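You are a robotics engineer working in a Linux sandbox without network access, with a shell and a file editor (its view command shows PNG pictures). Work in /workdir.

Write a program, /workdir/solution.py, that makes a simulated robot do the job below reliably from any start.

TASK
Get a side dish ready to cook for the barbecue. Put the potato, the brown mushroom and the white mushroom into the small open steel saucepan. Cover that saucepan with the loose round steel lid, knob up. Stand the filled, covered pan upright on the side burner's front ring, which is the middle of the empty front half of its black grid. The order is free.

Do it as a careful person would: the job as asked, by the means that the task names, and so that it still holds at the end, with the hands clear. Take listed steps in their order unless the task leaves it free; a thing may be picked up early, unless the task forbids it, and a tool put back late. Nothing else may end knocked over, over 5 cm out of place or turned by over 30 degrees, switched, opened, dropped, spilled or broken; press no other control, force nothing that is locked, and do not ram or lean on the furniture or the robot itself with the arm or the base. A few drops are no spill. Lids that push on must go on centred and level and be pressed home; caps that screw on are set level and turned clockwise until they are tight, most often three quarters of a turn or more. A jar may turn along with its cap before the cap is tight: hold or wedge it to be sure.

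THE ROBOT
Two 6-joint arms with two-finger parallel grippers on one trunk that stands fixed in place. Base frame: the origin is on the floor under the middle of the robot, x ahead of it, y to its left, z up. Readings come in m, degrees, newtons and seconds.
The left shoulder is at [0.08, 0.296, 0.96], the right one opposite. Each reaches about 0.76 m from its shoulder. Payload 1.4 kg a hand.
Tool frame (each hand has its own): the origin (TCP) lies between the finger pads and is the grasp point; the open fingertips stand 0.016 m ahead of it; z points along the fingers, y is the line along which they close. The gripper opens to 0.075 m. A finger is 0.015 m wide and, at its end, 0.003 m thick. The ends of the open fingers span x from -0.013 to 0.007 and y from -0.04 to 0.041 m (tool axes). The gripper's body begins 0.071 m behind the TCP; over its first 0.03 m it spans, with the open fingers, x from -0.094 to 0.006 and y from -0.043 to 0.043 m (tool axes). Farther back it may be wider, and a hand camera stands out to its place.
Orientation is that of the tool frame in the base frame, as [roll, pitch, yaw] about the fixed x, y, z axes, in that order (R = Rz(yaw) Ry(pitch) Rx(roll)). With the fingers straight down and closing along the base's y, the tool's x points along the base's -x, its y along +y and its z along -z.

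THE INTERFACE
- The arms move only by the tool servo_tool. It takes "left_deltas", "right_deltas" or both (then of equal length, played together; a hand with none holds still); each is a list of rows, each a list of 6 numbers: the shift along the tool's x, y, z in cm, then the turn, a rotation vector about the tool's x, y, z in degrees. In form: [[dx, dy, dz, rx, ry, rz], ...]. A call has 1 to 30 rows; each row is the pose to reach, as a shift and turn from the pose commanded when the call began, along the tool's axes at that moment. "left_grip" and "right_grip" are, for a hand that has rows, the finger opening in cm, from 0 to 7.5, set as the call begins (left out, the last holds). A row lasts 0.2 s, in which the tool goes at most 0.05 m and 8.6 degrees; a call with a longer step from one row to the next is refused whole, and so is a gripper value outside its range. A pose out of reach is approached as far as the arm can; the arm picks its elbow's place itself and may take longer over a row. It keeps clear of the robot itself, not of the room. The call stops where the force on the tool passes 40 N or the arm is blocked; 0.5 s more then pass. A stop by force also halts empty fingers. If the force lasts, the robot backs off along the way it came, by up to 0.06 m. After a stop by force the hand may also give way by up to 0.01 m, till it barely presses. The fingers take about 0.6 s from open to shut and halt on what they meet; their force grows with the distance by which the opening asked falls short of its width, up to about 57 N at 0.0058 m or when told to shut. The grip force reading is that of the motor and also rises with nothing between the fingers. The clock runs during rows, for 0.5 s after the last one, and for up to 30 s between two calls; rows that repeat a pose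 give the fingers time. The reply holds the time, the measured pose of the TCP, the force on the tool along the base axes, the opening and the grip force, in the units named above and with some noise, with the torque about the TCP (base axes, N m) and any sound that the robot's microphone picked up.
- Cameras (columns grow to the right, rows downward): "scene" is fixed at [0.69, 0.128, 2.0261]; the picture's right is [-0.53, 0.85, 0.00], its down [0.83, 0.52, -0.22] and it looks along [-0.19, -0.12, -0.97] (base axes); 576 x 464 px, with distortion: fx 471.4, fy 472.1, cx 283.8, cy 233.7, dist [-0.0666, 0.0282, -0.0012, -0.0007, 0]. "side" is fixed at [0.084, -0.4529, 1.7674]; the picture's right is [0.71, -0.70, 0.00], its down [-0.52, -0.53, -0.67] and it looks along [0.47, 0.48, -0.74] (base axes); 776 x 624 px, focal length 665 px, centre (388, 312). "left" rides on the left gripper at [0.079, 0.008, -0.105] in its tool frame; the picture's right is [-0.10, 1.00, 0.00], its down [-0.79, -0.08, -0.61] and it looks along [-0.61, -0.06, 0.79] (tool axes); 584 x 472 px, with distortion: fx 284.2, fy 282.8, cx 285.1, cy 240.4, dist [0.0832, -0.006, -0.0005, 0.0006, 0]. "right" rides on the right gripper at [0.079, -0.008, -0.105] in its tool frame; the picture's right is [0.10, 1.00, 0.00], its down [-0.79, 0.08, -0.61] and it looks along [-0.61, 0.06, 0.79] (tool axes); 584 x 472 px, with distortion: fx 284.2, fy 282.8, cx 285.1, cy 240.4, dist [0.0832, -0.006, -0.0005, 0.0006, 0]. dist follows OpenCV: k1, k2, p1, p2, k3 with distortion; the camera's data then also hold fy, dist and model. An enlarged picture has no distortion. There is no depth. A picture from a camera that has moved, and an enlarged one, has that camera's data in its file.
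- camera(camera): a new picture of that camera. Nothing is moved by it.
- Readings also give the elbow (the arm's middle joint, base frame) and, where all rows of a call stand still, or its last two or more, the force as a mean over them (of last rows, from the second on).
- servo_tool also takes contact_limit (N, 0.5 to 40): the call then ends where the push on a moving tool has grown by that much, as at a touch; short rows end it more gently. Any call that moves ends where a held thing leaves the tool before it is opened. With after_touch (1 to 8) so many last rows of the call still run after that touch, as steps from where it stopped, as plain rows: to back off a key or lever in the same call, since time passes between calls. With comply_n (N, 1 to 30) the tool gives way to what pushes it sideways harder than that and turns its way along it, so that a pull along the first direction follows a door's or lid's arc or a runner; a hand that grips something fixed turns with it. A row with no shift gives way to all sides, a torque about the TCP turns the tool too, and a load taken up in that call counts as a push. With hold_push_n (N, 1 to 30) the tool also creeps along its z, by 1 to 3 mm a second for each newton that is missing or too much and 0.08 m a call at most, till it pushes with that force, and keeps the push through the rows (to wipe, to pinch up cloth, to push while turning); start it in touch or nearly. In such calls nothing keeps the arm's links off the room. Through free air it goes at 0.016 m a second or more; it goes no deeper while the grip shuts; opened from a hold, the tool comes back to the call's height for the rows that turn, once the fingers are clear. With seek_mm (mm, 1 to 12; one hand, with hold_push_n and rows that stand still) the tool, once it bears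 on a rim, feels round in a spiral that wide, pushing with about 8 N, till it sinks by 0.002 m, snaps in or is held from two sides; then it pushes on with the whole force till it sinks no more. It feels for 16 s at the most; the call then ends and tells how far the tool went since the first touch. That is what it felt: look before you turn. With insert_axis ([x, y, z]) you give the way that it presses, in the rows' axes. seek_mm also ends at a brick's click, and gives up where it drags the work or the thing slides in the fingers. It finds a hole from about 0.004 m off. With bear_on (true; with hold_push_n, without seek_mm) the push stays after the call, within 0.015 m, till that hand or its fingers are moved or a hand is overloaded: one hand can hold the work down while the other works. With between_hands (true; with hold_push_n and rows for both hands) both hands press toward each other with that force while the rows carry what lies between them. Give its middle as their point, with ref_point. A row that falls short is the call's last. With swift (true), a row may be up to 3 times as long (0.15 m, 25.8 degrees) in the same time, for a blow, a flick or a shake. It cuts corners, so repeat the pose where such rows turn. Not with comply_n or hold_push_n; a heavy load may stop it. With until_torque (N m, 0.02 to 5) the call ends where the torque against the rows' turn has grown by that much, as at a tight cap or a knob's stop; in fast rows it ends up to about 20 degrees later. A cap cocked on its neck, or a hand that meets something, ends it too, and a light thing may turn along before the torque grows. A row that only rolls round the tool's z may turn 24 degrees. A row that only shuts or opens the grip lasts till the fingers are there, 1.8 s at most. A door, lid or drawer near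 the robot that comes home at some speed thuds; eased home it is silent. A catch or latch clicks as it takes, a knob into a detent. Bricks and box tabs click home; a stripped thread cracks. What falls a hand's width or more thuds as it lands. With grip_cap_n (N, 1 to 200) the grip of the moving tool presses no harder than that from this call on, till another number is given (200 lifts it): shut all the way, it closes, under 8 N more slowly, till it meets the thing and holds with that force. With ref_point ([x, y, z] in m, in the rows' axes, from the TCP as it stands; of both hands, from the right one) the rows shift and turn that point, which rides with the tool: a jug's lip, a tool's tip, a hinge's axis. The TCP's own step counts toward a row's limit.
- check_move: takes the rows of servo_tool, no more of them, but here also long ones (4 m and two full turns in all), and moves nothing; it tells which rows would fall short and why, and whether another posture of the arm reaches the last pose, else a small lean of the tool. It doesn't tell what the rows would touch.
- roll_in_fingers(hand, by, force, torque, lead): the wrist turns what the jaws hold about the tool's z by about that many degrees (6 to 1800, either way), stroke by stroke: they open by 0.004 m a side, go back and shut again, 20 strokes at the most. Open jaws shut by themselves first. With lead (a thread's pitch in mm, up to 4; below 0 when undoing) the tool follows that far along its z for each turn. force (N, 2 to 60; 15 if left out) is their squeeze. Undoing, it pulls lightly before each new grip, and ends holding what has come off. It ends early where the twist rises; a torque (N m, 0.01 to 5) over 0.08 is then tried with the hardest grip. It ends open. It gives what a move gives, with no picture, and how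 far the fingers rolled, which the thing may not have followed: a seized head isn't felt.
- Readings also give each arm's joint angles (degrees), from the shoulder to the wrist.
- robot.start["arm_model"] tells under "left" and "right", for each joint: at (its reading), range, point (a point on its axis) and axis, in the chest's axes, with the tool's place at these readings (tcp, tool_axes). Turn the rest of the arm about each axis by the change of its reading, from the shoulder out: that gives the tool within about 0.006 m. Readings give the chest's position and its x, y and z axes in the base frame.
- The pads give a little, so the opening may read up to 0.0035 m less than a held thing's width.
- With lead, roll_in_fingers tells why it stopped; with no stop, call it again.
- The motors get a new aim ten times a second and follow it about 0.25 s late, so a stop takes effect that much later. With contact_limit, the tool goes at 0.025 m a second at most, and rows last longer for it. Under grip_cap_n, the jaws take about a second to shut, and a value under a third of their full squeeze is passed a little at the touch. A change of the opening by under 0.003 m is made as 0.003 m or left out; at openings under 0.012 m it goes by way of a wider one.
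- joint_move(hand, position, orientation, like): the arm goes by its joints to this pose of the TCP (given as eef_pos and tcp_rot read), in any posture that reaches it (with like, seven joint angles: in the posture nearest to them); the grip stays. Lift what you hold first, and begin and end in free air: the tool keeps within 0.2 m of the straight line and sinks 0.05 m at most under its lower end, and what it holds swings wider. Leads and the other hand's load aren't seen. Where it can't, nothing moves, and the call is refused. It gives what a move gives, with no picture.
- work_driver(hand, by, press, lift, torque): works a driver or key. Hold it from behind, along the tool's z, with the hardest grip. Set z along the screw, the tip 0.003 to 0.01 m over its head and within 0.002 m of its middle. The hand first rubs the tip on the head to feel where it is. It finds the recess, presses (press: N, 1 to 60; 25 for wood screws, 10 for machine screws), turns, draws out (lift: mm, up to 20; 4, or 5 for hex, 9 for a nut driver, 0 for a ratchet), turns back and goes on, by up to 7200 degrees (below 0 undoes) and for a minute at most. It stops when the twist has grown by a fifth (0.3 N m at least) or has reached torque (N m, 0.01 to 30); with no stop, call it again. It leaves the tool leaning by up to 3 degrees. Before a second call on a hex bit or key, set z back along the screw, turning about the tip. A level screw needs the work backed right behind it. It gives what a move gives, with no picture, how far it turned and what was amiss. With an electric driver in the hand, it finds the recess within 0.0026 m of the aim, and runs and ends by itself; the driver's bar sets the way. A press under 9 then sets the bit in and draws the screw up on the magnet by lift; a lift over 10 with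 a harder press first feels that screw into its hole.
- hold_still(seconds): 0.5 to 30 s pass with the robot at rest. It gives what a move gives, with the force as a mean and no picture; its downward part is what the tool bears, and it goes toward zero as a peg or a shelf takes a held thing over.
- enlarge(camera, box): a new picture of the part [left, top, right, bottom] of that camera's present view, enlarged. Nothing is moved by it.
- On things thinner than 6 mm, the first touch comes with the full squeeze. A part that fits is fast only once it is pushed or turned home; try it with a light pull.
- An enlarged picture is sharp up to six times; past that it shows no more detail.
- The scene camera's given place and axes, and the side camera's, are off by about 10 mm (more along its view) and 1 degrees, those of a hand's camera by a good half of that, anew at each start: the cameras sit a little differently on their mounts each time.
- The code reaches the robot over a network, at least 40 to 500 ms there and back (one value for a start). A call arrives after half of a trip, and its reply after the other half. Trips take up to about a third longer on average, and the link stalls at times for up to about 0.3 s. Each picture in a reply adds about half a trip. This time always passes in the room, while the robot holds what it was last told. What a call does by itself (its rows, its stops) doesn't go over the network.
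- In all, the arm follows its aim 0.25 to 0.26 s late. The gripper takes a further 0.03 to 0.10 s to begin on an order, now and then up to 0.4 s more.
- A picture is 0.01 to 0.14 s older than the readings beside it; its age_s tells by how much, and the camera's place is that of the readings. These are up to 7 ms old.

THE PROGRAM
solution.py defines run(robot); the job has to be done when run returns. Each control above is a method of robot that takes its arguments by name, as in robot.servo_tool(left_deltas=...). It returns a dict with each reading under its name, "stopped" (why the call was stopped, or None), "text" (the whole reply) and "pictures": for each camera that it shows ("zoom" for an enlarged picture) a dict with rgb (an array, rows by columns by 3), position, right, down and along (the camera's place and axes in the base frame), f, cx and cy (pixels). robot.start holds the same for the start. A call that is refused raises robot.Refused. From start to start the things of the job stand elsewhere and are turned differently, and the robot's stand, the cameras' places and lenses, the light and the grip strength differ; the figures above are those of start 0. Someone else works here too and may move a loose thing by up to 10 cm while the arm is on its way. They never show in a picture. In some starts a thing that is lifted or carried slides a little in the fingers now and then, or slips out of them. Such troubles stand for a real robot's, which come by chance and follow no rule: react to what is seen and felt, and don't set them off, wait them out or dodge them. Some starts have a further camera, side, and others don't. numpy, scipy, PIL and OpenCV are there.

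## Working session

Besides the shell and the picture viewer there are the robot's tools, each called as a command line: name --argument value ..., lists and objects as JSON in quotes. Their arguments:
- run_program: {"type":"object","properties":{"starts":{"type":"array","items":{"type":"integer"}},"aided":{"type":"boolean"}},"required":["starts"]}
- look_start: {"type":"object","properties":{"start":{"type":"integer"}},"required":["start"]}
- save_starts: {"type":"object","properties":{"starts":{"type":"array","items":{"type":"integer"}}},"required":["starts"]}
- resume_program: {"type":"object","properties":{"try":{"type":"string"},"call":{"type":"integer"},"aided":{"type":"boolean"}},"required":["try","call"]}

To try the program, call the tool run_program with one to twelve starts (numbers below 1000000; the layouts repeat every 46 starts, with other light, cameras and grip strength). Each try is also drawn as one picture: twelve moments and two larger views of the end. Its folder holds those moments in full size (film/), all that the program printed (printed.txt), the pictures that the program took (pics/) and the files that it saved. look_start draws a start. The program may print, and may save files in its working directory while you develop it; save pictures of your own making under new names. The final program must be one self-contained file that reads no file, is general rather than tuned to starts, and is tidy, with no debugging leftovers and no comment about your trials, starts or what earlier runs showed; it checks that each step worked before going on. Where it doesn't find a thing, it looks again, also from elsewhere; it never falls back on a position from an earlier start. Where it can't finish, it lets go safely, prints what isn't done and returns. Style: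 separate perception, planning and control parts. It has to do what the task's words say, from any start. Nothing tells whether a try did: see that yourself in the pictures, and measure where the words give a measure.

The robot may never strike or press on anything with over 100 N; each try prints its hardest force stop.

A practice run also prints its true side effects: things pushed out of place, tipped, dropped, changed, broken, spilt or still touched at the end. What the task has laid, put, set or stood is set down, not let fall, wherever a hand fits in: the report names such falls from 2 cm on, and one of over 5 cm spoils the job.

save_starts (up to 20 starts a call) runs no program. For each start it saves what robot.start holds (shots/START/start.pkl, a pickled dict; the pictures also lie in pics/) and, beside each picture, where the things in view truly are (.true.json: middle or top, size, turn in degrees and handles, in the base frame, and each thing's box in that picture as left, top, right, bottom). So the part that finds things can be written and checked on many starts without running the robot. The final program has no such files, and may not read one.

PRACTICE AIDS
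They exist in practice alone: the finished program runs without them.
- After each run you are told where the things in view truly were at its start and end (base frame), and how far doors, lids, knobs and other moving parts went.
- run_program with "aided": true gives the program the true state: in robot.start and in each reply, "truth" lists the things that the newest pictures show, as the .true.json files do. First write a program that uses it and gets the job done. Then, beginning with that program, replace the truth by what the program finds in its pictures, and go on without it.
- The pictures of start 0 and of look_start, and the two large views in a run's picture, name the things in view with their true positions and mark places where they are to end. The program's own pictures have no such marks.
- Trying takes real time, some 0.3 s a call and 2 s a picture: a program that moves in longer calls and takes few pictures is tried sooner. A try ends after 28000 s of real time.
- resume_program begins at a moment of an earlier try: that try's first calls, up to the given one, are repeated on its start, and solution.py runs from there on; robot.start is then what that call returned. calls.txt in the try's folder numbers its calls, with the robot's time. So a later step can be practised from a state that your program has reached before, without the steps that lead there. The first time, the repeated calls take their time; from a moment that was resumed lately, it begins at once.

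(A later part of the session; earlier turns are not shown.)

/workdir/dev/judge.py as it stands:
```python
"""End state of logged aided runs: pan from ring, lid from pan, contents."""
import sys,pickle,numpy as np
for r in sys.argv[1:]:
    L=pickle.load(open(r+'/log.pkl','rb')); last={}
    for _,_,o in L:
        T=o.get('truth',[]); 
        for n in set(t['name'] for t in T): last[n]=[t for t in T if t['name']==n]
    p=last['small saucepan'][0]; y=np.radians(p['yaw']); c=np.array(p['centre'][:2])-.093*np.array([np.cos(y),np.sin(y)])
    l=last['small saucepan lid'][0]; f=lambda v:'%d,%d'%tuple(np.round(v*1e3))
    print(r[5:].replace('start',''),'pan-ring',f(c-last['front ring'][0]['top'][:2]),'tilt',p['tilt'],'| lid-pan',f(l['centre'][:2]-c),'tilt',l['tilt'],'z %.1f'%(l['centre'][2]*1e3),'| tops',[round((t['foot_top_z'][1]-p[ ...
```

run_program --starts '[164,165,167,168,139,140,150,157,159,162,169,170]' --aided true

```text
start 164: the program ran to its end; ended at 655 s after 306 calls; force stops 0; side effects: none; picture: runs/077_start164/film.png
truly, at the start (base frame, m): mushroom middle [0.524, 0.224, 0.942], turned -45.0 degrees; small saucepan middle [0.477, 0.093, 0.986], turned -167.0 degrees; mushroom middle [0.602, 0.242, 0.942], turned -45.0 degrees; potato middle [0.592, -0.028, 0.946], turned -45.0 degrees; small saucepan lid middle [0.761, -0.25, 0.939], turned -88.0 degrees; front ring top [0.563, 0.474, 0.948], turned -77.0 degrees; rear ring knob middle [0.39, 0.395, 0.766], turned to 0.0 degrees (shut 0.0, open 180.0); side burner igniter button middle [0.39, 0.46, 0.828], slid to -0.0 (shut 0.0, open 0.005); front ring knob middle [0.362, 0.516, 0.761], turned to 0.0 degrees (shut 0.0, open 180.0); side burner drip tray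 middle [0.568, 0.485, 0.65], slid to 0.0 (shut 0.0, open 0.36)
truly, at the end (base frame, m): mushroom middle [0.542, 0.509, 0.972], turned -49.0 degrees; small saucepan middle [0.475, 0.441, 1.014], turned -159.0 degrees; mushroom middle [0.586, 0.504, 0.971], turned -31.0 degrees; potato middle [0.551, 0.448, 0.978], turned -21.0 degrees; small saucepan lid middle [0.56, 0.475, 1.054], turned -45.0 degrees; front ring top [0.563, 0.474, 0.948], turned -77.0 degrees; rear ring knob middle [0.39, 0.395, 0.766], turned to 0.0 degrees (shut 0.0, open 180.0); front ring knob middle [0.362, 0.516, 0.761], turned to 0.0 degrees (shut 0.0, open 180.0)
truly, parts that move: rear ring knob turns from 0 (shut) to 180 (open) degrees: 0 at the start, 0 to 0 on the way, 0 at the end; side burner igniter button slides from 0 (shut) to 5 (open) mm: -0 at the start, -0 to -0 on the way, -0 at the end; front ring knob turns from 0 (shut) to 180 (open) degrees: 0 at the start, 0 to 0 on the way, 0 at the end; side burner drip tray slides from 0 (shut) to 360 (open) mm: 0 at the start, 0 to 0 on the way, 0 at the end
12 PLAN l P PotatoIntoPan 3
54 PLAN l W MushroomIntoPan 8
78 STOP stopped in row 1 (left hand): the held thing left the tool; the commanded pose is now the measured one
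101 PLAN l B MushroomIntoPan 7
124 STOP stopped in row 1 (left hand): the held thing left the tool; the commanded pose is now the measured one
148 PLAN l S OnRing 0
190 PLAN r L ForOtherHand 6
190 SLIDE 15,72,-90,-3 0.1
213 PLAN r L ForOtherHand 1
260 PLAN l L OnPan 0
306 Done: the filled and covered saucepan stands on the front ring.
cpu 256 clock 653.9 calls 307

start 165: the program ran to its end; ended at 605 s after 307 calls; force stops 0; side effects: none; picture: runs/077_start165/film.png
truly, at the start (base frame, m): mushroom middle [0.453, 0.082, 0.942], turned -45.0 degrees; small saucepan middle [0.406, -0.049, 0.986], turned -167.0 degrees; mushroom middle [0.531, 0.1, 0.942], turned -45.0 degrees; potato middle [0.521, -0.169, 0.946], turned -45.0 degrees; small saucepan lid middle [0.622, -0.309, 0.939], turned 147.0 degrees; front ring top [0.493, 0.333, 0.948], turned -77.0 degrees; side burner igniter button middle [0.319, 0.318, 0.828], slid to -0.0 (shut 0.0, open 0.005); front ring knob middle [0.292, 0.375, 0.761], turned to 0.0 degrees (shut 0.0, open 180.0); rear ring knob middle [0.32, 0.254, 0.766], turned to 0.0 degrees (shut 0.0, open 180.0); right igniter button middle [0.098, 0.738, 0.822], slid to -0.0 (shut 0.0, open 0.005); pan support middle [0.661, 0.382, 0.911], turned -77.0 degrees
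truly, at the end (base frame, m): mushroom middle [0.481, 0.371, 0.972], turned -28.0 degrees; small saucepan middle [0.407, 0.305, 1.014], turned -161.0 degrees; mushroom middle [0.449, 0.334, 0.972], turned 31.0 degrees; potato middle [0.507, 0.322, 0.978], turned 56.0 degrees; small saucepan lid middle [0.491, 0.332, 1.054], turned 141.0 degrees; front ring top [0.493, 0.332, 0.948], turned -77.0 degrees; side burner igniter button middle [0.319, 0.318, 0.828], slid to -0.0 (shut 0.0, open 0.005); rear ring knob middle [0.32, 0.254, 0.766], turned to 0.0 degrees (shut 0.0, open 180.0); pan support middle [0.661, 0.382, 0.911], turned -77.0 degrees
truly, parts that move: side burner igniter button slides from 0 (shut) to 5 (open) mm: -0 at the start, -0 to -0 on the way, -0 at the end; front ring knob turns from 0 (shut) to 180 (open) degrees: 0 at the start, 0 to 0 on the way, 0 at the end; rear ring knob turns from 0 (shut) to 180 (open) degrees: 0 at the start, 0 to 0 on the way, 0 at the end; right igniter button slides from 0 (shut) to 5 (open) mm: -0 at the start, -0 to -0 on the way, -0 at the end; side burner drip tray slides from 0 (shut) to 360 (open) mm: 0 at the start, 0 to 0 on the way, 0 at the end
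11 PLAN r P PotatoIntoPan 2
52 PLAN l B MushroomIntoPan 9
98 PLAN l W MushroomIntoPan 10
149 PLAN l S OnRing 3
191 PLAN r L ForOtherHand 0
208 STOP stopped in row 14 (right hand): the held thing left the tool; the commanded pose is now the measured one
209 Trouble: the right arm was stopped.
215 PLAN r L ForOtherHand 0
267 PLAN l L OnPan 0
307 Done: the filled and covered saucepan stands on the front ring.
cpu 264 clock 604.8 calls 308

start 167: the program ran to its end; ended at 552 s after 285 calls; force stops 0; side effects: none; picture: runs/077_start167/film.png
truly, at the start (base frame, m): mushroom middle [0.524, 0.082, 0.942], turned -45.0 degrees; small saucepan middle [0.477, -0.049, 0.986], turned -167.0 degrees; mushroom middle [0.602, 0.1, 0.942], turned -45.0 degrees; potato middle [0.669, -0.153, 0.946], turned -124.0 degrees; small saucepan lid middle [0.671, -0.359, 0.939], turned 47.0 degrees; front ring top [0.563, 0.333, 0.948], turned -77.0 degrees; side burner igniter button middle [0.39, 0.318, 0.828], slid to -0.0 (shut 0.0, open 0.005); rear ring knob middle [0.39, 0.254, 0.766], turned to 0.0 degrees (shut 0.0, open 180.0); front ring knob middle [0.362, 0.375, 0.761], turned to 0.0 degrees (shut 0.0, open 180.0); side burner drip tray middle [0.568, 0.344, 0.65], slid to 0.0 (shut 0.0, open 0.36); pan support middle [0.732, 0.382, 0.911], turned -77.0 degrees
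truly, at the end (base frame, m): mushroom middle [0.588, 0.303, 0.972], turned -25.0 degrees; small saucepan middle [0.475, 0.314, 1.014], turned -167.0 degrees; mushroom middle [0.542, 0.306, 0.972], turned -50.0 degrees; potato middle [0.576, 0.355, 0.978], turned 175.0 degrees; small saucepan lid middle [0.565, 0.333, 1.054], turned 66.0 degrees; front ring top [0.563, 0.333, 0.948], turned -77.0 degrees; side burner igniter button middle [0.39, 0.318, 0.828], slid to -0.0 (shut 0.0, open 0.005); rear ring knob middle [0.39, 0.254, 0.766], turned to 0.0 degrees (shut 0.0, open 180.0); front ring knob middle [0.362, 0.375, 0.761], turned to 0.0 degrees (shut 0.0, open 180.0)
truly, parts that move: side burner igniter button slides from 0 (shut) to 5 (open) mm: -0 at the start, -0 to -0 on the way, -0 at the end; rear ring knob turns from 0 (shut) to 180 (open) degrees: 0 at the start, 0 to 0 on the way, 0 at the end; front ring knob turns from 0 (shut) to 180 (open) degrees: 0 at the start, 0 to 0 on the way, 0 at the end; side burner drip tray slides from 0 (shut) to 360 (open) mm: 0 at the start, 0 to 0 on the way, 0 at the end
12 PLAN r P PotatoIntoPan 3
58 PLAN l B MushroomIntoPan 5
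103 PLAN l W MushroomIntoPan 10
148 PLAN l S OnRing 0
190 PLAN r L ForOtherHand 1
234 PLAN l L OnPan 0
285 Done: the filled and covered saucepan stands on the front ring.
cpu 235 clock 551.8 calls 286

start 168: the program ran to its end; ended at 583 s after 303 calls; force stops 0; side effects: none; picture: runs/077_start168/film.png
truly, at the start (base frame, m): mushroom middle [0.488, 0.118, 0.942], turned -45.0 degrees; small saucepan middle [0.441, -0.013, 0.986], turned -167.0 degrees; mushroom middle [0.566, 0.136, 0.942], turned -45.0 degrees; potato middle [0.631, -0.185, 0.946], turned 145.0 degrees; small saucepan lid middle [0.743, -0.303, 0.939], turned 68.0 degrees; front ring top [0.528, 0.368, 0.948], turned -77.0 degrees; side burner igniter button middle [0.355, 0.353, 0.828], slid to -0.0 (shut 0.0, open 0.005); rear ring knob middle [0.355, 0.289, 0.766], turned to 0.0 degrees (shut 0.0, open 180.0); front ring knob middle [0.327, 0.41, 0.761], turned to 0.0 degrees (shut 0.0, open 180.0); side burner drip tray middle [0.533, 0.379, 0.65], slid to 0.0 (shut 0.0, open 0.36); pan support middle [0.696, 0.417, 0.911], turned -77.0 degrees
truly, at the end (base frame, m): mushroom middle [0.49, 0.371, 0.972], turned -45.0 degrees; small saucepan middle [0.443, 0.352, 1.014], turned -166.0 degrees; mushroom middle [0.516, 0.411, 0.972], turned -6.0 degrees; potato middle [0.551, 0.36, 0.978], turned -135.0 degrees; small saucepan lid middle [0.529, 0.372, 1.054], turned 62.0 degrees; front ring top [0.528, 0.368, 0.948], turned -77.0 degrees; side burner igniter button middle [0.355, 0.353, 0.828], slid to -0.0 (shut 0.0, open 0.005); rear ring knob middle [0.355, 0.289, 0.766], turned to 0.0 degrees (shut 0.0, open 180.0); front ring knob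 middle [0.327, 0.41, 0.761], turned to 0.0 degrees (shut 0.0, open 180.0)
truly, parts that move: side burner igniter button slides from 0 (shut) to 5 (open) mm: -0 at the start, -0 to -0 on the way, -0 at the end; rear ring knob turns from 0 (shut) to 180 (open) degrees: 0 at the start, 0 to 0 on the way, 0 at the end; front ring knob turns from 0 (shut) to 180 (open) degrees: 0 at the start, 0 to 0 on the way, 0 at the end; side burner drip tray slides from 0 (shut) to 360 (open) mm: 0 at the start, 0 to 0 on the way, 0 at the end
12 PLAN r P PotatoIntoPan 4
61 PLAN l B MushroomIntoPan 9
111 PLAN l W MushroomIntoPan 17
167 PLAN l S OnRing 0
209 PLAN r L ForOtherHand 2
256 PLAN l L OnPan 0
303 Done: the filled and covered saucepan stands on the front ring.
cpu 228 clock 582.7 calls 304

start 139: the program ran to its end; ended at 496 s after 237 calls; force stops 0; side effects: none; picture: runs/077_start139/film.png
truly, at the start (base frame, m): mushroom middle [0.578, 0.038, 0.942], turned -90.0 degrees; small saucepan middle [0.453, -0.022, 0.986], turned 148.0 degrees; mushroom middle [0.646, -0.005, 0.942], turned -90.0 degrees; potato middle [0.464, -0.236, 0.946], turned 5.0 degrees; small saucepan lid middle [0.529, -0.397, 0.939], turned -68.0 degrees; front ring top [0.783, 0.187, 0.948], turned -122.0 degrees; side burner igniter button middle [0.651, 0.299, 0.828], slid to -0.0 (shut 0.0, open 0.005); rear ring knob middle [0.606, 0.253, 0.766], turned to 0.0 degrees (shut 0.0, open 180.0)
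truly, at the end (base frame, m): mushroom middle [0.812, 0.161, 0.972], turned -61.0 degrees; small saucepan middle [0.692, 0.2, 1.014], turned 169.0 degrees; mushroom middle [0.765, 0.147, 0.972], turned -13.0 degrees; potato middle [0.786, 0.204, 0.978], turned 34.0 degrees; small saucepan lid middle [0.781, 0.183, 1.054], turned -46.0 degrees; front ring top [0.783, 0.187, 0.948], turned -122.0 degrees
truly, parts that move: side burner igniter button slides from 0 (shut) to 5 (open) mm: -0 at the start, -0 to -0 on the way, -0 at the end; rear ring knob turns from 0 (shut) to 180 (open) degrees: 0 at the start, 0 to 0 on the way, 0 at the end; front ring knob turns from 0 (shut) to 180 (open) degrees: 0 at the start, 0 to 0 on the way, 0 at the end; side burner drip tray slides from 0 (shut) to 360 (open) mm: 0 at the start, 0 to 0 on the way, 0 at the end
10 PLAN r P PotatoIntoPan 1
44 PLAN l B MushroomIntoPan 4
90 PLAN l W MushroomIntoPan 14
124 STOP stopped in row 1 (left hand): the held thing left the tool; the commanded pose is now the measured one
149 PLAN r L OnPan 0
190 PLAN l S OnRing 13
237 Done: the filled and covered saucepan stands on the front ring.
cpu 209 clock 495.6 calls 238

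start 140: the program ran to its end; ended at 539 s after 281 calls; force stops 0; side effects: none; picture: runs/077_start140/film.png
truly, at the start (base frame, m): mushroom middle [0.488, 0.118, 0.942], turned -45.0 degrees; small saucepan middle [0.441, -0.013, 0.986], turned -167.0 degrees; mushroom middle [0.566, 0.136, 0.942], turned -45.0 degrees; potato middle [0.557, -0.134, 0.946], turned -45.0 degrees; small saucepan lid middle [0.667, -0.237, 0.939], turned -138.0 degrees; front ring top [0.528, 0.368, 0.948], turned -77.0 degrees; side burner igniter button middle [0.355, 0.353, 0.828], slid to -0.0 (shut 0.0, open 0.005); rear ring knob middle [0.355, 0.289, 0.766], turned to 0.0 degrees (shut 0.0, open 180.0); front ring knob middle [0.327, 0.41, 0.761], turned to 0.0 degrees (shut 0.0, open 180.0); side burner drip tray middle [0.533, 0.379, 0.65], slid to 0.0 (shut 0.0, open 0.36); pan support middle [0.696, 0.417, 0.911], turned -77.0 degrees
truly, at the end (base frame, m): mushroom middle [0.515, 0.414, 0.973], turned -48.0 degrees; small saucepan middle [0.44, 0.349, 1.014], turned -163.0 degrees; mushroom middle [0.49, 0.364, 0.972], turned -32.0 degrees; potato middle [0.552, 0.375, 0.978], turned 76.0 degrees; small saucepan lid middle [0.526, 0.375, 1.054], turned -122.0 degrees; front ring top [0.528, 0.368, 0.948], turned -77.0 degrees; side burner igniter button middle [0.355, 0.353, 0.828], slid to -0.0 (shut 0.0, open 0.005); rear ring knob middle [0.355, 0.289, 0.766], turned to 0.0 degrees (shut 0.0, open 180.0); front ring knob middle [0.327, 0.41, 0.761], turned to 0.0 degrees (shut 0.0, open 180.0)
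truly, parts that move: side burner igniter button slides from 0 (shut) to 5 (open) mm: -0 at the start, -0 to -0 on the way, -0 at the end; rear ring knob turns from 0 (shut) to 180 (open) degrees: 0 at the start, 0 to 0 on the way, 0 at the end; front ring knob turns from 0 (shut) to 180 (open) degrees: 0 at the start, 0 to 0 on the way, 0 at the end; side burner drip tray slides from 0 (shut) to 360 (open) mm: 0 at the start, 0 to 0 on the way, 0 at the end
12 PLAN r P PotatoIntoPan 2
52 PLAN l W MushroomIntoPan 6
95 PLAN l B MushroomIntoPan 7
147 PLAN l S OnRing 1
188 PLAN r L ForOtherHand 0
234 PLAN l L OnPan 0
281 Done: the filled and covered saucepan stands on the front ring.
cpu 228 clock 538.7 calls 282

start 150: the program ran to its end; ended at 598 s after 281 calls; force stops 0; side effects: none; picture: runs/077_start150/film.png
truly, at the start (base frame, m): mushroom middle [0.453, 0.082, 0.942], turned -45.0 degrees; small saucepan middle [0.406, -0.049, 0.986], turned -167.0 degrees; mushroom middle [0.531, 0.1, 0.942], turned -45.0 degrees; potato middle [0.521, -0.169, 0.946], turned -45.0 degrees; small saucepan lid middle [0.647, -0.322, 0.939], turned -140.0 degrees; front ring top [0.493, 0.333, 0.948], turned -77.0 degrees; side burner igniter button middle [0.319, 0.318, 0.828], slid to -0.0 (shut 0.0, open 0.005); front ring knob middle [0.292, 0.375, 0.761], turned to 0.0 degrees (shut 0.0, open 180.0); rear ring knob middle [0.32, 0.254, 0.766], turned to 0.0 degrees (shut 0.0, open 180.0); pan support middle [0.661, 0.382, 0.911], turned -77.0 degrees
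truly, at the end (base frame, m): mushroom middle [0.503, 0.296, 0.972], turned -43.0 degrees; small saucepan middle [0.408, 0.314, 1.014], turned -166.0 degrees; mushroom middle [0.462, 0.322, 0.972], turned -53.0 degrees; potato middle [0.52, 0.346, 0.978], turned -41.0 degrees; small saucepan lid middle [0.496, 0.335, 1.054], turned -84.0 degrees; front ring top [0.493, 0.332, 0.948], turned -77.0 degrees; side burner igniter button middle [0.319, 0.318, 0.828], slid to -0.0 (shut 0.0, open 0.005); rear ring knob middle [0.32, 0.254, 0.766], turned to 0.0 degrees (shut 0.0, open 180.0); front ring knob middle [0.292, 0.375, 0.761], turned to 0.0 degrees (shut 0.0, open 180.0); pan support middle [0.661, 0.382, 0.911], turned -77.0 degrees
truly, parts that move: side burner igniter button slides from 0 (shut) to 5 (open) mm: -0 at the start, -0 to -0 on the way, -0 at the end; front ring knob turns from 0 (shut) to 180 (open) degrees: 0 at the start, 0 to 0 on the way, 0 at the end; rear ring knob turns from 0 (shut) to 180 (open) degrees: 0 at the start, 0 to 0 on the way, 0 at the end; side burner drip tray slides from 0 (shut) to 360 (open) mm: 0 at the start, 0 to 0 on the way, 0 at the end
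11 PLAN r P PotatoIntoPan 1
50 PLAN l B MushroomIntoPan 3
73 STOP stopped in row 1 (left hand): the held thing left the tool; the commanded pose is now the measured one
98 PLAN l W MushroomIntoPan 7
148 PLAN l S OnRing 0
190 PLAN r L ForOtherHand 0
241 PLAN l L OnPan 0
281 Done: the filled and covered saucepan stands on the front ring.
cpu 196 clock 596.0 calls 282

start 157: the program ran to its end; ended at 740 s after 355 calls; force stops 0; side effects: none; picture: runs/077_start157/film.png
truly, at the start (base frame, m): mushroom middle [0.559, 0.047, 0.942], turned -45.0 degrees; small saucepan middle [0.512, -0.084, 0.986], turned -167.0 degrees; mushroom middle [0.637, 0.065, 0.942], turned -45.0 degrees; potato middle [0.627, -0.204, 0.946], turned -45.0 degrees; small saucepan lid middle [0.792, -0.287, 0.939], turned -100.0 degrees; front ring top [0.599, 0.297, 0.948], turned -77.0 degrees; side burner igniter button middle [0.425, 0.283, 0.828], slid to -0.0 (shut 0.0, open 0.005); front ring knob middle [0.398, 0.34, 0.761], turned to 0.0 degrees (shut 0.0, open 180.0); rear ring knob middle [0.426, 0.219, 0.766], turned to 0.0 degrees (shut 0.0, open 180.0); side burner drip tray middle [0.604, 0.309, 0.65], slid to 0.0 (shut 0.0, open 0.36); right igniter button middle [0.204, 0.703, 0.822], slid to -0.0 (shut 0.0, open 0.005)
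truly, at the end (base frame, m): mushroom middle [0.56, 0.293, 0.973], turned -70.0 degrees; small saucepan middle [0.515, 0.263, 1.014], turned -157.0 degrees; mushroom middle [0.579, 0.334, 0.972], turned -96.0 degrees; potato middle [0.62, 0.282, 0.978], turned 53.0 degrees; small saucepan lid middle [0.599, 0.301, 1.054], turned -97.0 degrees; front ring top [0.599, 0.297, 0.948], turned -77.0 degrees; side burner igniter button middle [0.425, 0.283, 0.828], slid to -0.0 (shut 0.0, open 0.005); front ring knob middle [0.398, 0.34, 0.761], turned to 0.0 degrees (shut 0.0, open 180.0); rear ring knob middle [0.426, 0.219, 0.766], turned to 0.0 degrees (shut 0.0, open 180.0)
truly, parts that move: side burner igniter button slides from 0 (shut) to 5 (open) mm: -0 at the start, -0 to -0 on the way, -0 at the end; front ring knob turns from 0 (shut) to 180 (open) degrees: 0 at the start, 0 to 0 on the way, 0 at the end; rear ring knob turns from 0 (shut) to 180 (open) degrees: 0 at the start, 0 to 0 on the way, 0 at the end; side burner drip tray slides from 0 (shut) to 360 (open) mm: 0 at the start, 0 to 0 on the way, 0 at the end; right igniter button slides from 0 (shut) to 5 (open) mm: -0 at the start, -0 to -0 on the way, -0 at the end
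12 PLAN r P PotatoIntoPan 10
58 PLAN r P PotatoIntoPan 4
95 PLAN l W MushroomIntoPan 13
145 PLAN r B MushroomIntoPan 11
194 PLAN l S OnRing 2
238 PLAN r L ForOtherHand 56
238 SLIDE 0,71,-90,-16 0.6
264 PLAN r L ForOtherHand 2
310 PLAN l L OnPan 0
355 Done: the filled and covered saucepan stands on the front ring.
cpu 329 clock 739.1 calls 356

start 159: the program ran to its end; ended at 772 s after 355 calls; force stops 0; side effects: none; picture: runs/077_start159/film.png
truly, at the start (base frame, m): mushroom middle [0.524, 0.153, 0.942], turned -45.0 degrees; small saucepan middle [0.477, 0.022, 0.986], turned -167.0 degrees; mushroom middle [0.602, 0.171, 0.942], turned -45.0 degrees; potato middle [0.592, -0.098, 0.946], turned -45.0 degrees; small saucepan lid middle [0.76, -0.251, 0.939], turned -47.0 degrees; front ring top [0.563, 0.403, 0.948], turned -77.0 degrees; side burner igniter button middle [0.39, 0.389, 0.828], slid to -0.0 (shut 0.0, open 0.005); rear ring knob middle [0.39, 0.325, 0.766], turned to 0.0 degrees (shut 0.0, open 180.0); front ring knob middle [0.362, 0.446, 0.761], turned to 0.0 degrees (shut 0.0, open 180.0); side burner drip tray middle [0.568, 0.415, 0.65], slid to 0.0 (shut 0.0, open 0.36)
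truly, at the end (base frame, m): mushroom middle [0.598, 0.422, 0.973], turned -16.0 degrees; small saucepan middle [0.475, 0.379, 1.014], turned -165.0 degrees; mushroom middle [0.555, 0.441, 0.977], turned -64.0 degrees; potato middle [0.56, 0.386, 0.977], turned -22.0 degrees; small saucepan lid middle [0.566, 0.403, 1.054], turned -48.0 degrees; front ring top [0.563, 0.403, 0.948], turned -77.0 degrees; side burner igniter button middle [0.39, 0.389, 0.828], slid to -0.0 (shut 0.0, open 0.005); rear ring knob middle [0.39, 0.325, 0.766], turned to 0.0 degrees (shut 0.0, open 180.0); front ring knob middle [0.362, 0.446, 0.761], turned to 0.0 degrees (shut 0.0, open 180.0)
truly, parts that move: side burner igniter button slides from 0 (shut) to 5 (open) mm: -0 at the start, -0 to -0 on the way, -0 at the end; rear ring knob turns from 0 (shut) to 180 (open) degrees: 0 at the start, 0 to 0 on the way, 0 at the end; front ring knob turns from 0 (shut) to 180 (open) degrees: 0 at the start, 0 to 0 on the way, 0 at the end; side burner drip tray slides from 0 (shut) to 360 (open) mm: 0 at the start, 0 to 0 on the way, 0 at the end
12 PLAN l P PotatoIntoPan 6
61 PLAN r B MushroomIntoPan 7
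115 PLAN l W MushroomIntoPan 9
161 PLAN l S OnRing 0
201 PLAN r L ForOtherHand 8
201 SLIDE -7,71,-90,2 0.2
227 PLAN r L ForOtherHand 2
277 PLAN l L OnPan 0
293 STOP stopped in row 17 (left hand): the held thing left the tool; the commanded pose is now the measured one
294 Trouble: the left arm was stopped.
300 PLAN l L OnPan 0
355 Done: the filled and covered saucepan stands on the front ring.
cpu 285 clock 771.2 calls 356

start 162: the program ran to its end; ended at 632 s after 305 calls; force stops 0; side effects: none; picture: runs/077_start162/film.png
truly, at the start (base frame, m): mushroom middle [0.524, 0.011, 0.942], turned -45.0 degrees; small saucepan middle [0.477, -0.12, 0.986], turned -167.0 degrees; mushroom middle [0.602, 0.029, 0.942], turned -45.0 degrees; potato middle [0.609, -0.316, 0.946], turned -42.0 degrees; small saucepan lid middle [0.773, -0.271, 0.939], turned -137.0 degrees; front ring top [0.563, 0.262, 0.948], turned -77.0 degrees; side burner igniter button middle [0.39, 0.247, 0.828], slid to -0.0 (shut 0.0, open 0.005); front ring knob middle [0.362, 0.304, 0.761], turned to 0.0 degrees (shut 0.0, open 180.0); rear ring knob middle [0.39, 0.183, 0.766], turned to 0.0 degrees (shut 0.0, open 180.0); side burner drip tray middle [0.568, 0.273, 0.65], slid to 0.0 (shut 0.0, open 0.36); pan support middle [0.732, 0.311, 0.911], turned -77.0 degrees
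truly, at the end (base frame, m): mushroom middle [0.593, 0.247, 0.972], turned 82.0 degrees; small saucepan middle [0.557, 0.174, 1.014], turned -90.0 degrees; mushroom middle [0.552, 0.226, 0.984], turned 11.0 degrees; potato middle [0.548, 0.281, 0.978], turned 52.0 degrees; small saucepan lid middle [0.559, 0.264, 1.054], turned -77.0 degrees; front ring top [0.563, 0.262, 0.948], turned -77.0 degrees; side burner igniter button middle [0.39, 0.247, 0.828], slid to -0.0 (shut 0.0, open 0.005); front ring knob middle [0.362, 0.304, 0.761], turned to 0.0 degrees (shut 0.0, open 180.0); rear ring knob middle [0.39, 0.183, 0.766], turned to 0.0 degrees (shut 0.0, open 180.0)
truly, parts that move: side burner igniter button slides from 0 (shut) to 5 (open) mm: -0 at the start, -0 to -0 on the way, -0 at the end; front ring knob turns from 0 (shut) to 180 (open) degrees: 0 at the start, 0 to 0 on the way, 0 at the end; rear ring knob turns from 0 (shut) to 180 (open) degrees: 0 at the start, 0 to 0 on the way, 0 at the end; side burner drip tray slides from 0 (shut) to 360 (open) mm: 0 at the start, 0 to 0 on the way, 0 at the end
12 PLAN r P PotatoIntoPan 1
49 PLAN r B MushroomIntoPan 5
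95 PLAN r W MushroomIntoPan 11
145 PLAN l S OnRing 4
186 PLAN r L ForOtherHand 19
186 SLIDE 21,74,-90,-1 0.0
212 PLAN r L ForOtherHand 1
260 PLAN l L OnPan 2
305 Done: the filled and covered saucepan stands on the front ring.
cpu 265 clock 631.5 calls 306

start 169: the program ran to its end; ended at 709 s after 327 calls; force stops 0; side effects: none; picture: runs/077_start169/film.png
truly, at the start (base frame, m): mushroom middle [0.453, 0.082, 0.942], turned -45.0 degrees; small saucepan middle [0.406, -0.049, 0.986], turned -167.0 degrees; mushroom middle [0.531, 0.1, 0.942], turned -45.0 degrees; potato middle [0.521, -0.169, 0.946], turned -45.0 degrees; small saucepan lid middle [0.665, -0.294, 0.939], turned -96.0 degrees; front ring top [0.493, 0.333, 0.948], turned -77.0 degrees; side burner igniter button middle [0.319, 0.318, 0.828], slid to -0.0 (shut 0.0, open 0.005); front ring knob middle [0.292, 0.375, 0.761], turned to 0.0 degrees (shut 0.0, open 180.0); rear ring knob middle [0.32, 0.254, 0.766], turned to 0.0 degrees (shut 0.0, open 180.0); pan support middle [0.661, 0.382, 0.911], turned -77.0 degrees
truly, at the end (base frame, m): mushroom middle [0.471, 0.37, 0.973], turned 21.0 degrees; small saucepan middle [0.405, 0.324, 1.014], turned -171.0 degrees; mushroom middle [0.455, 0.334, 0.986], turned -11.0 degrees; potato middle [0.516, 0.333, 0.978], turned 60.0 degrees; small saucepan lid middle [0.493, 0.338, 1.054], turned -58.0 degrees; front ring top [0.493, 0.333, 0.948], turned -77.0 degrees; rear ring knob middle [0.32, 0.254, 0.766], turned to 0.0 degrees (shut 0.0, open 180.0); pan support middle [0.661, 0.382, 0.911], turned -77.0 degrees
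truly, parts that move: side burner igniter button slides from 0 (shut) to 5 (open) mm: -0 at the start, -0 to -0 on the way, -0 at the end; front ring knob turns from 0 (shut) to 180 (open) degrees: 0 at the start, 0 to 0 on the way, 0 at the end; rear ring knob turns from 0 (shut) to 180 (open) degrees: 0 at the start, 0 to 0 on the way, 0 at the end; side burner drip tray slides from 0 (shut) to 360 (open) mm: 0 at the start, 0 to 0 on the way, 0 at the end
11 PLAN r P PotatoIntoPan 1
56 PLAN r B MushroomIntoPan 6
105 PLAN r W MushroomIntoPan 9
142 Trouble: the white mushroom has rolled between the fingers.
150 PLAN r W MushroomIntoPan 4
184 Trouble: the white mushroom has slipped out.
193 PLAN l S OnRing 0
235 PLAN r L ForOtherHand 0
285 PLAN l L OnPan 0
327 Done: the filled and covered saucepan stands on the front ring.
cpu 276 clock 708.2 calls 328

start 170: the program ran to its end; ended at 482 s after 241 calls; force stops 0; side effects: none; picture: runs/077_start170/film.png
truly, at the start (base frame, m): mushroom middle [0.578, 0.038, 0.942], turned -90.0 degrees; small saucepan middle [0.453, -0.022, 0.986], turned 148.0 degrees; mushroom middle [0.646, -0.005, 0.942], turned -90.0 degrees; potato middle [0.449, -0.188, 0.946], turned -90.0 degrees; small saucepan lid middle [0.52, -0.366, 0.939], turned 40.0 degrees; front ring top [0.783, 0.187, 0.948], turned -122.0 degrees; side burner igniter button middle [0.651, 0.299, 0.828], slid to -0.0 (shut 0.0, open 0.005); rear ring knob middle [0.606, 0.253, 0.766], turned to 0.0 degrees (shut 0.0, open 180.0)
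truly, at the end (base frame, m): mushroom middle [0.747, 0.177, 0.976], turned -24.0 degrees; small saucepan middle [0.694, 0.187, 1.014], turned -179.0 degrees; mushroom middle [0.771, 0.151, 1.006], turned -46.0 degrees; potato middle [0.802, 0.196, 0.978], turned -91.0 degrees; small saucepan lid middle [0.784, 0.191, 1.054], turned 71.0 degrees; front ring top [0.783, 0.187, 0.948], turned -122.0 degrees
truly, parts that move: side burner igniter button slides from 0 (shut) to 5 (open) mm: -0 at the start, -0 to -0 on the way, -0 at the end; rear ring knob turns from 0 (shut) to 180 (open) degrees: 0 at the start, 0 to 0 on the way, 0 at the end; front ring knob turns from 0 (shut) to 180 (open) degrees: 0 at the start, 0 to 0 on the way, 0 at the end; side burner drip tray slides from 0 (shut) to 360 (open) mm: 0 at the start, 0 to 0 on the way, 0 at the end
10 PLAN r P PotatoIntoPan 1
57 PLAN l B MushroomIntoPan 9
111 PLAN l W MushroomIntoPan 14
159 PLAN r L OnPan 0
202 PLAN l S OnRing 7
241 Done: the filled and covered saucepan stands on the front ring.
cpu 206 clock 481.0 calls 242
```

```bash
cd /workdir; python3 dev/judge.py runs/077_*; cat dev/lids.py; python3 dev/lids.py runs/074_* runs/076_* runs/077_*
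```

```text
077_139 pan-ring 0,-5 tilt 0 | lid-pan -2,1 tilt 0 z 1054.0 | tops [57, 58, 66]
077_140 pan-ring 1,8 tilt 0 | lid-pan -3,-1 tilt 0 z 1054.0 | tops [57, 61, 60]
077_150 pan-ring 5,4 tilt 0 | lid-pan -2,-1 tilt 0 z 1054.0 | tops [57, 62, 63]
077_157 pan-ring 2,2 tilt 0 | lid-pan -2,2 tilt 0 z 1054.0 | tops [57, 61, 62]
077_159 pan-ring 2,0 tilt 0 | lid-pan 1,0 tilt 0 z 1054.0 | tops [77, 66, 56]
077_162 pan-ring -6,5 tilt 0 | lid-pan 2,-3 tilt 0 z 1054.0 | tops [57, 62, 73]
077_164 pan-ring -1,0 tilt 0 | lid-pan -2,1 tilt 0 z 1054.0 | tops [57, 61, 63]
077_165 pan-ring 2,3 tilt 0 | lid-pan -4,-3 tilt 0 z 1054.0 | tops [57, 59, 66]
077_167 pan-ring 3,2 tilt 0 | lid-pan -1,-2 tilt 0 z 1054.0 | tops [57, 64, 66]
077_168 pan-ring 5,6 tilt 0 | lid-pan -4,-2 tilt 0 z 1054.0 | tops [57, 58, 63]
077_169 pan-ring 4,6 tilt 0 | lid-pan -4,-1 tilt 0 z 1054.0 | tops [57, 66, 77]
077_170 pan-ring 4,2 tilt 0 | lid-pan -3,2 tilt 0 z 1054.0 | tops [57, 63, 93]
import sys,pickle,glob,re; sys.path.insert(0,'/workdir/dev')
from sol import *
for r in sys.argv[1:]:
    try: L=pickle.load(open(r+'/log.pkl','rb')); D=open(r+'/dbg.txt').read().split('\n'); ST=pickle.load(open(r+'/states.pkl','rb'))
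    except Exception: continue
    for i,l in enumerate(D):
        if ' PLAN ' in l and l.split()[3]=='L' and not any('SLIDE' in x for x in D[i:i+4]):
            c=int(l.split()[0]); h={'l':'left','r':'right'}[l.split()[2]]; row=D[i+1].split()[2:4]
            g=[k for k in range(c,len(L)) if L[k][0]=='servo_tool' and L[k][1].get(h+'_grip')==0]
            if not g: continue
            g=g[0]; ks=[k for k in ST if k>g and ST[k]['arms'][h]['load']=='lid']
            if not ks: continue
            e=[k for k in range(g+1,len(L)) if L[k][0]=='servo_tool' and (L[k][1].get(h+'_grip') or 0)>0]; e=e[0] if e else len(L)
            ks=sorted(k for k in ks if k<e)
            if not ks: continue
            kn=lambda k:np.round(carry(ST[k]['arms'][h]['grip'],Lid.KNOB_HEIGHT*UP[None])[0]/MM).astype(int)
            w=[L[k][2][h+'_gripper_width']*1e3 for k in range(g,e) if h+'_gripper_width' in L[k][2]]
            tl=[t['tilt'] for k in range(g,e) for t in L[k][2].get('truth',[]) if 'lid' in t['name']]
            print(r[5:].replace('start',''),g,h[0],l.split()[4][:6],row,kn(ks[min(1,len(ks)-1)]),kn(ks[-1]),'w %.1f>%.1f'%(w[0],w[-1]),'tilt max %.0f last %.0f'%(max(tl),tl[-1]) if tl else '')
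074_100 224 r ForOth ['-5,56,8', '-3,8'] [-7  1  9] [-7  0  8] w 27.7>27.7 tilt max 6 last 1
074_100 275 l OnPan ['6,57,20', '0,7'] [-5  0  9] [-1  2  5] w 28.5>28.5 tilt max 11 last 0
074_138 198 r ForOth ['2,53,0', '-3,1'] [-4  0  1] [-3 -1  0] w 26.7>26.7 tilt max 4 last 2
074_138 241 l OnPan ['19,53,0', '-3,1'] [-1  0  0] [-1  0  0] w 27.1>27.1 tilt max 3 last 0
074_141 283 r ForOth ['4,53,0', '-3,2'] [-2  0  1] [-2  0  1] w 27.0>27.0 tilt max 6 last 0
074_141 344 l OnPan ['-7,52,0', '-3,1'] [-2  0  1] [-1  1  0] w 27.0>27.0 tilt max 4 last 0
074_142 200 r ForOth ['15,52,0', '-3,1'] [-2  0  0] [-2  0  0] w 26.7>26.7 tilt max 5 last 0
074_142 244 l OnPan ['-24,53,0', '-3,1'] [-1  0  1] [ 1  1 -1] w 27.0>27.0 tilt max 4 last 0
074_143 198 r ForOth ['11,53,0', '-3,1'] [-3  0  1] [-3  0  0] w 26.8>26.8 tilt max 1 last 0
074_143 247 l OnPan ['-10,52,0', '-3,1'] [-2  0  2] [0 2 1] w 26.8>26.8 tilt max 3 last 0
074_144 203 r ForOth ['-7,52,0', '-3,2'] [-2  0  0] [-1  0  1] w 26.6>26.4 tilt max 2 last 0
074_144 252 l OnPan ['39,53,0', '-3,1'] [-4  0 -1] [-4  0 -1] w 26.9>0.0 tilt max 0 last 0
074_144 276 l OnPan ['-13,52,0', '-3,1'] [2 0 0] [7 0 3] w 26.5>26.4 tilt max 3 last 0
074_145 280 r ForOth ['-41,52,0', '-3,1'] [-4  0  2] [-4  0  2] w 26.6>26.6 tilt max 2 last 1
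074_145 323 l OnPan ['-20,53,0', '-3,1'] [-2 -1  1] [ 0  2 -2] w 26.6>26.2 tilt max 5 last 0
074_147 227 r ForOth ['-23,52,0', '-3,1'] [-4  0  1] [-4  0  1] w 26.8>26.8 tilt max 2 last 0
074_147 274 l OnPan ['-44,52,0', '-3,1'] [-3  0  1] [-3  0  1] w 26.8>26.8 tilt max 1 last 0
074_148 206 r ForOth ['-1,52,0', '-3,1'] [-3  0  2] [-3  0  2] w 27.2>27.2 tilt max 2 last 0
074_148 256 l OnPan ['-29,52,0', '-3,1'] [-2  0  0] [-2  0  0] w 26.6>26.6 tilt max 3 last 0
074_6 198 r ForOth ['-31,52,0', '-3,1'] [-4  0  0] [0 0 2] w 26.4>26.4 tilt max 2 last 0
074_6 241 l OnPan ['9,52,0', '-3,1'] [-3  0  1] [-3  0  1] w 26.7>26.7 tilt max 4 last 0
074_61 203 r ForOth ['12,52,0', '-3,1'] [-3  0  2] [-4  1  3] w 26.6>26.6 tilt max 3 last 0
074_61 248 l OnPan ['-22,53,0', '-3,1'] [-1  0  0] [-1  1  0] w 26.4>26.4 tilt max 3 last 0
074_74 202 r ForOth ['-9,52,0', '-3,1'] [-2  0  0] [-2  1  0] w 26.9>26.9 tilt max 3 last 0
074_74 251 l OnPan ['-46,52,0', '-3,1'] [-3  0  2] [-1  1 -2] w 26.9>26.9 tilt max 4 last 0
076_145 279 r ForOth ['-11,52,0', '-3,1'] [-2  0  1] [-2  0  2] w 26.6>26.2 tilt max 2 last 0
076_145 330 l OnPan ['-15,52,0', '-3,1'] [-3  0  0] [-3  1  0] w 26.2>26.2 tilt max 3 last 0
076_147 254 r ForOth ['-32,52,0', '-3,1'] [-4  0  2] [-4  0  2] w 26.5>26.5 tilt max 3 last 0
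076_147 322 l OnPan ['-34,53,0', '-3,1'] [-2  0  1] [1 0 0] w 26.8>26.5 tilt max 2 last 0
076_149 265 r ForOth ['15,52,0', '-3,1'] [-3  0  1] [-4  0  2] w 26.8>27.0 tilt max 3 last 0
076_149 318 l OnPan ['-28,52,0', '-3,1'] [-3  0  1] [-3  0  1] w 26.7>26.7 tilt max 2 last 0
076_151 301 r ForOth ['-26,52,1', '-3,1'] [-2  0  1] [-2  0  1] w 26.7>26.7 tilt max 2 last 0
076_151 351 l OnPan ['-22,53,0', '-3,1'] [-3  0  0] [-3  0 -1] w 26.4>26.4 tilt max 4 last 0
076_152 243 r ForOth ['36,53,0', '-3,2'] [-4  0  0] [-1  0  1] w 26.5>26.5 tilt max 4 last 2
076_152 289 l OnPan ['-17,52,0', '-3,1'] [-2  0  0] [-1  2 -4] w 26.7>26.7 tilt max 3 last 0
076_154 229 r ForOth ['-13,53,1', '-3,1'] [-1  0  1] [-2  0  1] w 26.4>26.4 tilt max 3 last 1
076_154 300 l OnPan ['-17,52,0', '-3,1'] [-2  0  0] [-2  0  0] w 26.9>26.9 tilt max 3 last 0
076_155 220 r ForOth ['-10,52,1', '-3,1'] [-2  0  2] [-3  1  3] w 26.6>26.6 tilt max 2 last 0
076_155 293 l OnPan ['-41,52,0', '-3,1'] [-2  0  0] [ 0  1 -2] w 26.6>26.6 tilt max 3 last 0
076_156 275 r ForOth ['4,52,0', '-3,1'] [-3  0  0] [-3  0  0] w 26.4>26.4 tilt max 3 last 0
076_156 354 l OnPan ['-4,52,0', '-3,1'] [-4  0  0] [-4  1 -2] w 26.7>26.5 tilt max 1 last 0
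076_158 292 r ForOth ['-49,52,0', '-3,1'] [2 0 3] [2 0 2] w 27.0>26.7 tilt max 2 last 1
076_158 331 l OnPan ['0,52,0', '-3,1'] [-3  0  1] [-2  0  1] w 27.0>27.0 tilt max 4 last 0
076_160 308 r ForOth ['8,52,1', '-3,1'] [-2  0  1] [-2  0  1] w 27.0>0.0 tilt max 0 last 0
076_160 332 r ForOth ['-16,53,1', '-3,1'] [-2  0  1] [-2  0  1] w 26.7>26.7 tilt max 4 last 2
076_160 403 l OnPan ['-22,52,0', '-3,1'] [-2 -1  0] [-1  1 -1] w 26.5>26.5 tilt max 4 last 0
076_161 238 r ForOth ['2,54,0', '-3,1'] [-2  0  1] [-2 -1  2] w 26.4>26.4 tilt max 5 last 1
076_161 288 l OnPan ['-26,53,0', '-3,1'] [-3  0  3] [-3  2  0] w 26.8>26.8 tilt max 2 last 0
076_163 299 r ForOth ['-6,52,0', '-3,1'] [-3  0  1] [-4  0  1] w 26.6>26.5 tilt max 2 last 0
076_163 372 l OnPan ['-3,52,0', '-3,1'] [-2  0  0] [ 1  1 -2] w 26.6>26.6 tilt max 3 last 0
077_139 166 r OnPan ['-12,52,0', '-3,1'] [-1  0  0] [-1  0 -1] w 26.9>26.9 tilt max 3 last 3
077_140 205 r ForOth ['4,52,0', '-3,1'] [-1  0  1] [-2  0  1] w 27.1>27.1 tilt max 2 last 0
077_140 252 l OnPan ['-40,53,0', '-3,1'] [-4  0  1] [-2  2 -1] w 26.7>26.7 tilt max 2 last 0
077_150 211 r ForOth ['-29,52,0', '-3,1'] [-5  0  0] [-5  0  0] w 26.5>26.4 tilt max 4 last 1
077_150 257 l OnPan ['-10,52,0', '-3,1'] [-2  0  1] [-1 -1  0] w 26.4>26.4 tilt max 2 last 0
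077_157 279 r ForOth ['10,52,0', '-3,1'] [-3  0  1] [-3  0  1] w 26.6>26.6 tilt max 5 last 1
077_157 328 l OnPan ['-12,52,0', '-3,1'] [-4  0  0] [-2  2 -3] w 26.6>26.6 tilt max 4 last 0
077_159 248 r ForOth ['23,53,0', '-3,1'] [-4  0  1] [-4  0  1] w 27.0>26.6 tilt max 3 last 1
077_159 291 l OnPan ['-17,52,0', '-3,1'] [-3  0  1] [-3  0  1] w 27.0>0.0 tilt max 16 last 0
077_159 322 l OnPan ['52,52,-2', '-4,4'] [-1 -1  0] [ 0  0 -3] w 26.6>26.3 tilt max 15 last 0
077_162 228 r ForOth ['11,52,0', '-2,1'] [-2  0  0] [-2  0  1] w 27.1>27.1 tilt max 8 last 1
077_162 278 l OnPan ['4,57,16', '0,6'] [1 0 6] [2 0 4] w 27.7>27.7 tilt max 8 last 0
077_164 229 r ForOth ['-5,52,0', '-3,1'] [-4  0  1] [-5  0  1] w 26.9>26.9 tilt max 4 last 0
077_164 276 l OnPan ['-21,53,0', '-3,2'] [-2  0  1] [-1  0 -1] w 26.9>26.9 tilt max 5 last 0
077_165 206 r ForOth ['6,52,0', '-3,1'] [0 0 1] [0 0 1] w 26.9>0.0 tilt max 0 last 0
077_165 233 r ForOth ['7,52,1', '-3,1'] [0 0 1] [3 1 2] w 26.5>26.5 tilt max 4 last 0
077_165 282 l OnPan ['-4,52,0', '-3,1'] [-2  0  1] [-1  0  0] w 26.9>26.9 tilt max 4 last 0
077_167 206 r ForOth ['23,52,0', '-3,1'] [-3  0  1] [-4  1  3] w 26.8>26.4 tilt max 3 last 1
077_167 253 l OnPan ['-29,52,0', '-3,1'] [-2  0  1] [-2  0  0] w 26.8>26.8 tilt max 3 last 0
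077_168 224 r ForOth ['1,56,-9', '-3,8'] [-3  0  8] [-3  0  8] w 28.1>28.1 tilt max 3 last 0
077_168 276 l OnPan ['-13,52,0', '-3,1'] [-1  0  0] [ 0  2 -1] w 26.3>26.3 tilt max 5 last 0
077_169 253 r ForOth ['-32,52,0', '-3,1'] [0 0 0] [-1  0  0] w 26.7>26.5 tilt max 3 last 0
077_169 303 l OnPan ['-15,52,0', '-3,1'] [-2  0  1] [0 0 0] w 26.5>26.5 tilt max 3 last 0
077_170 173 r OnPan ['50,52,0', '-3,1'] [-3  0  1] [-3 -1  0] w 26.5>26.5 tilt max 2 last 0
```

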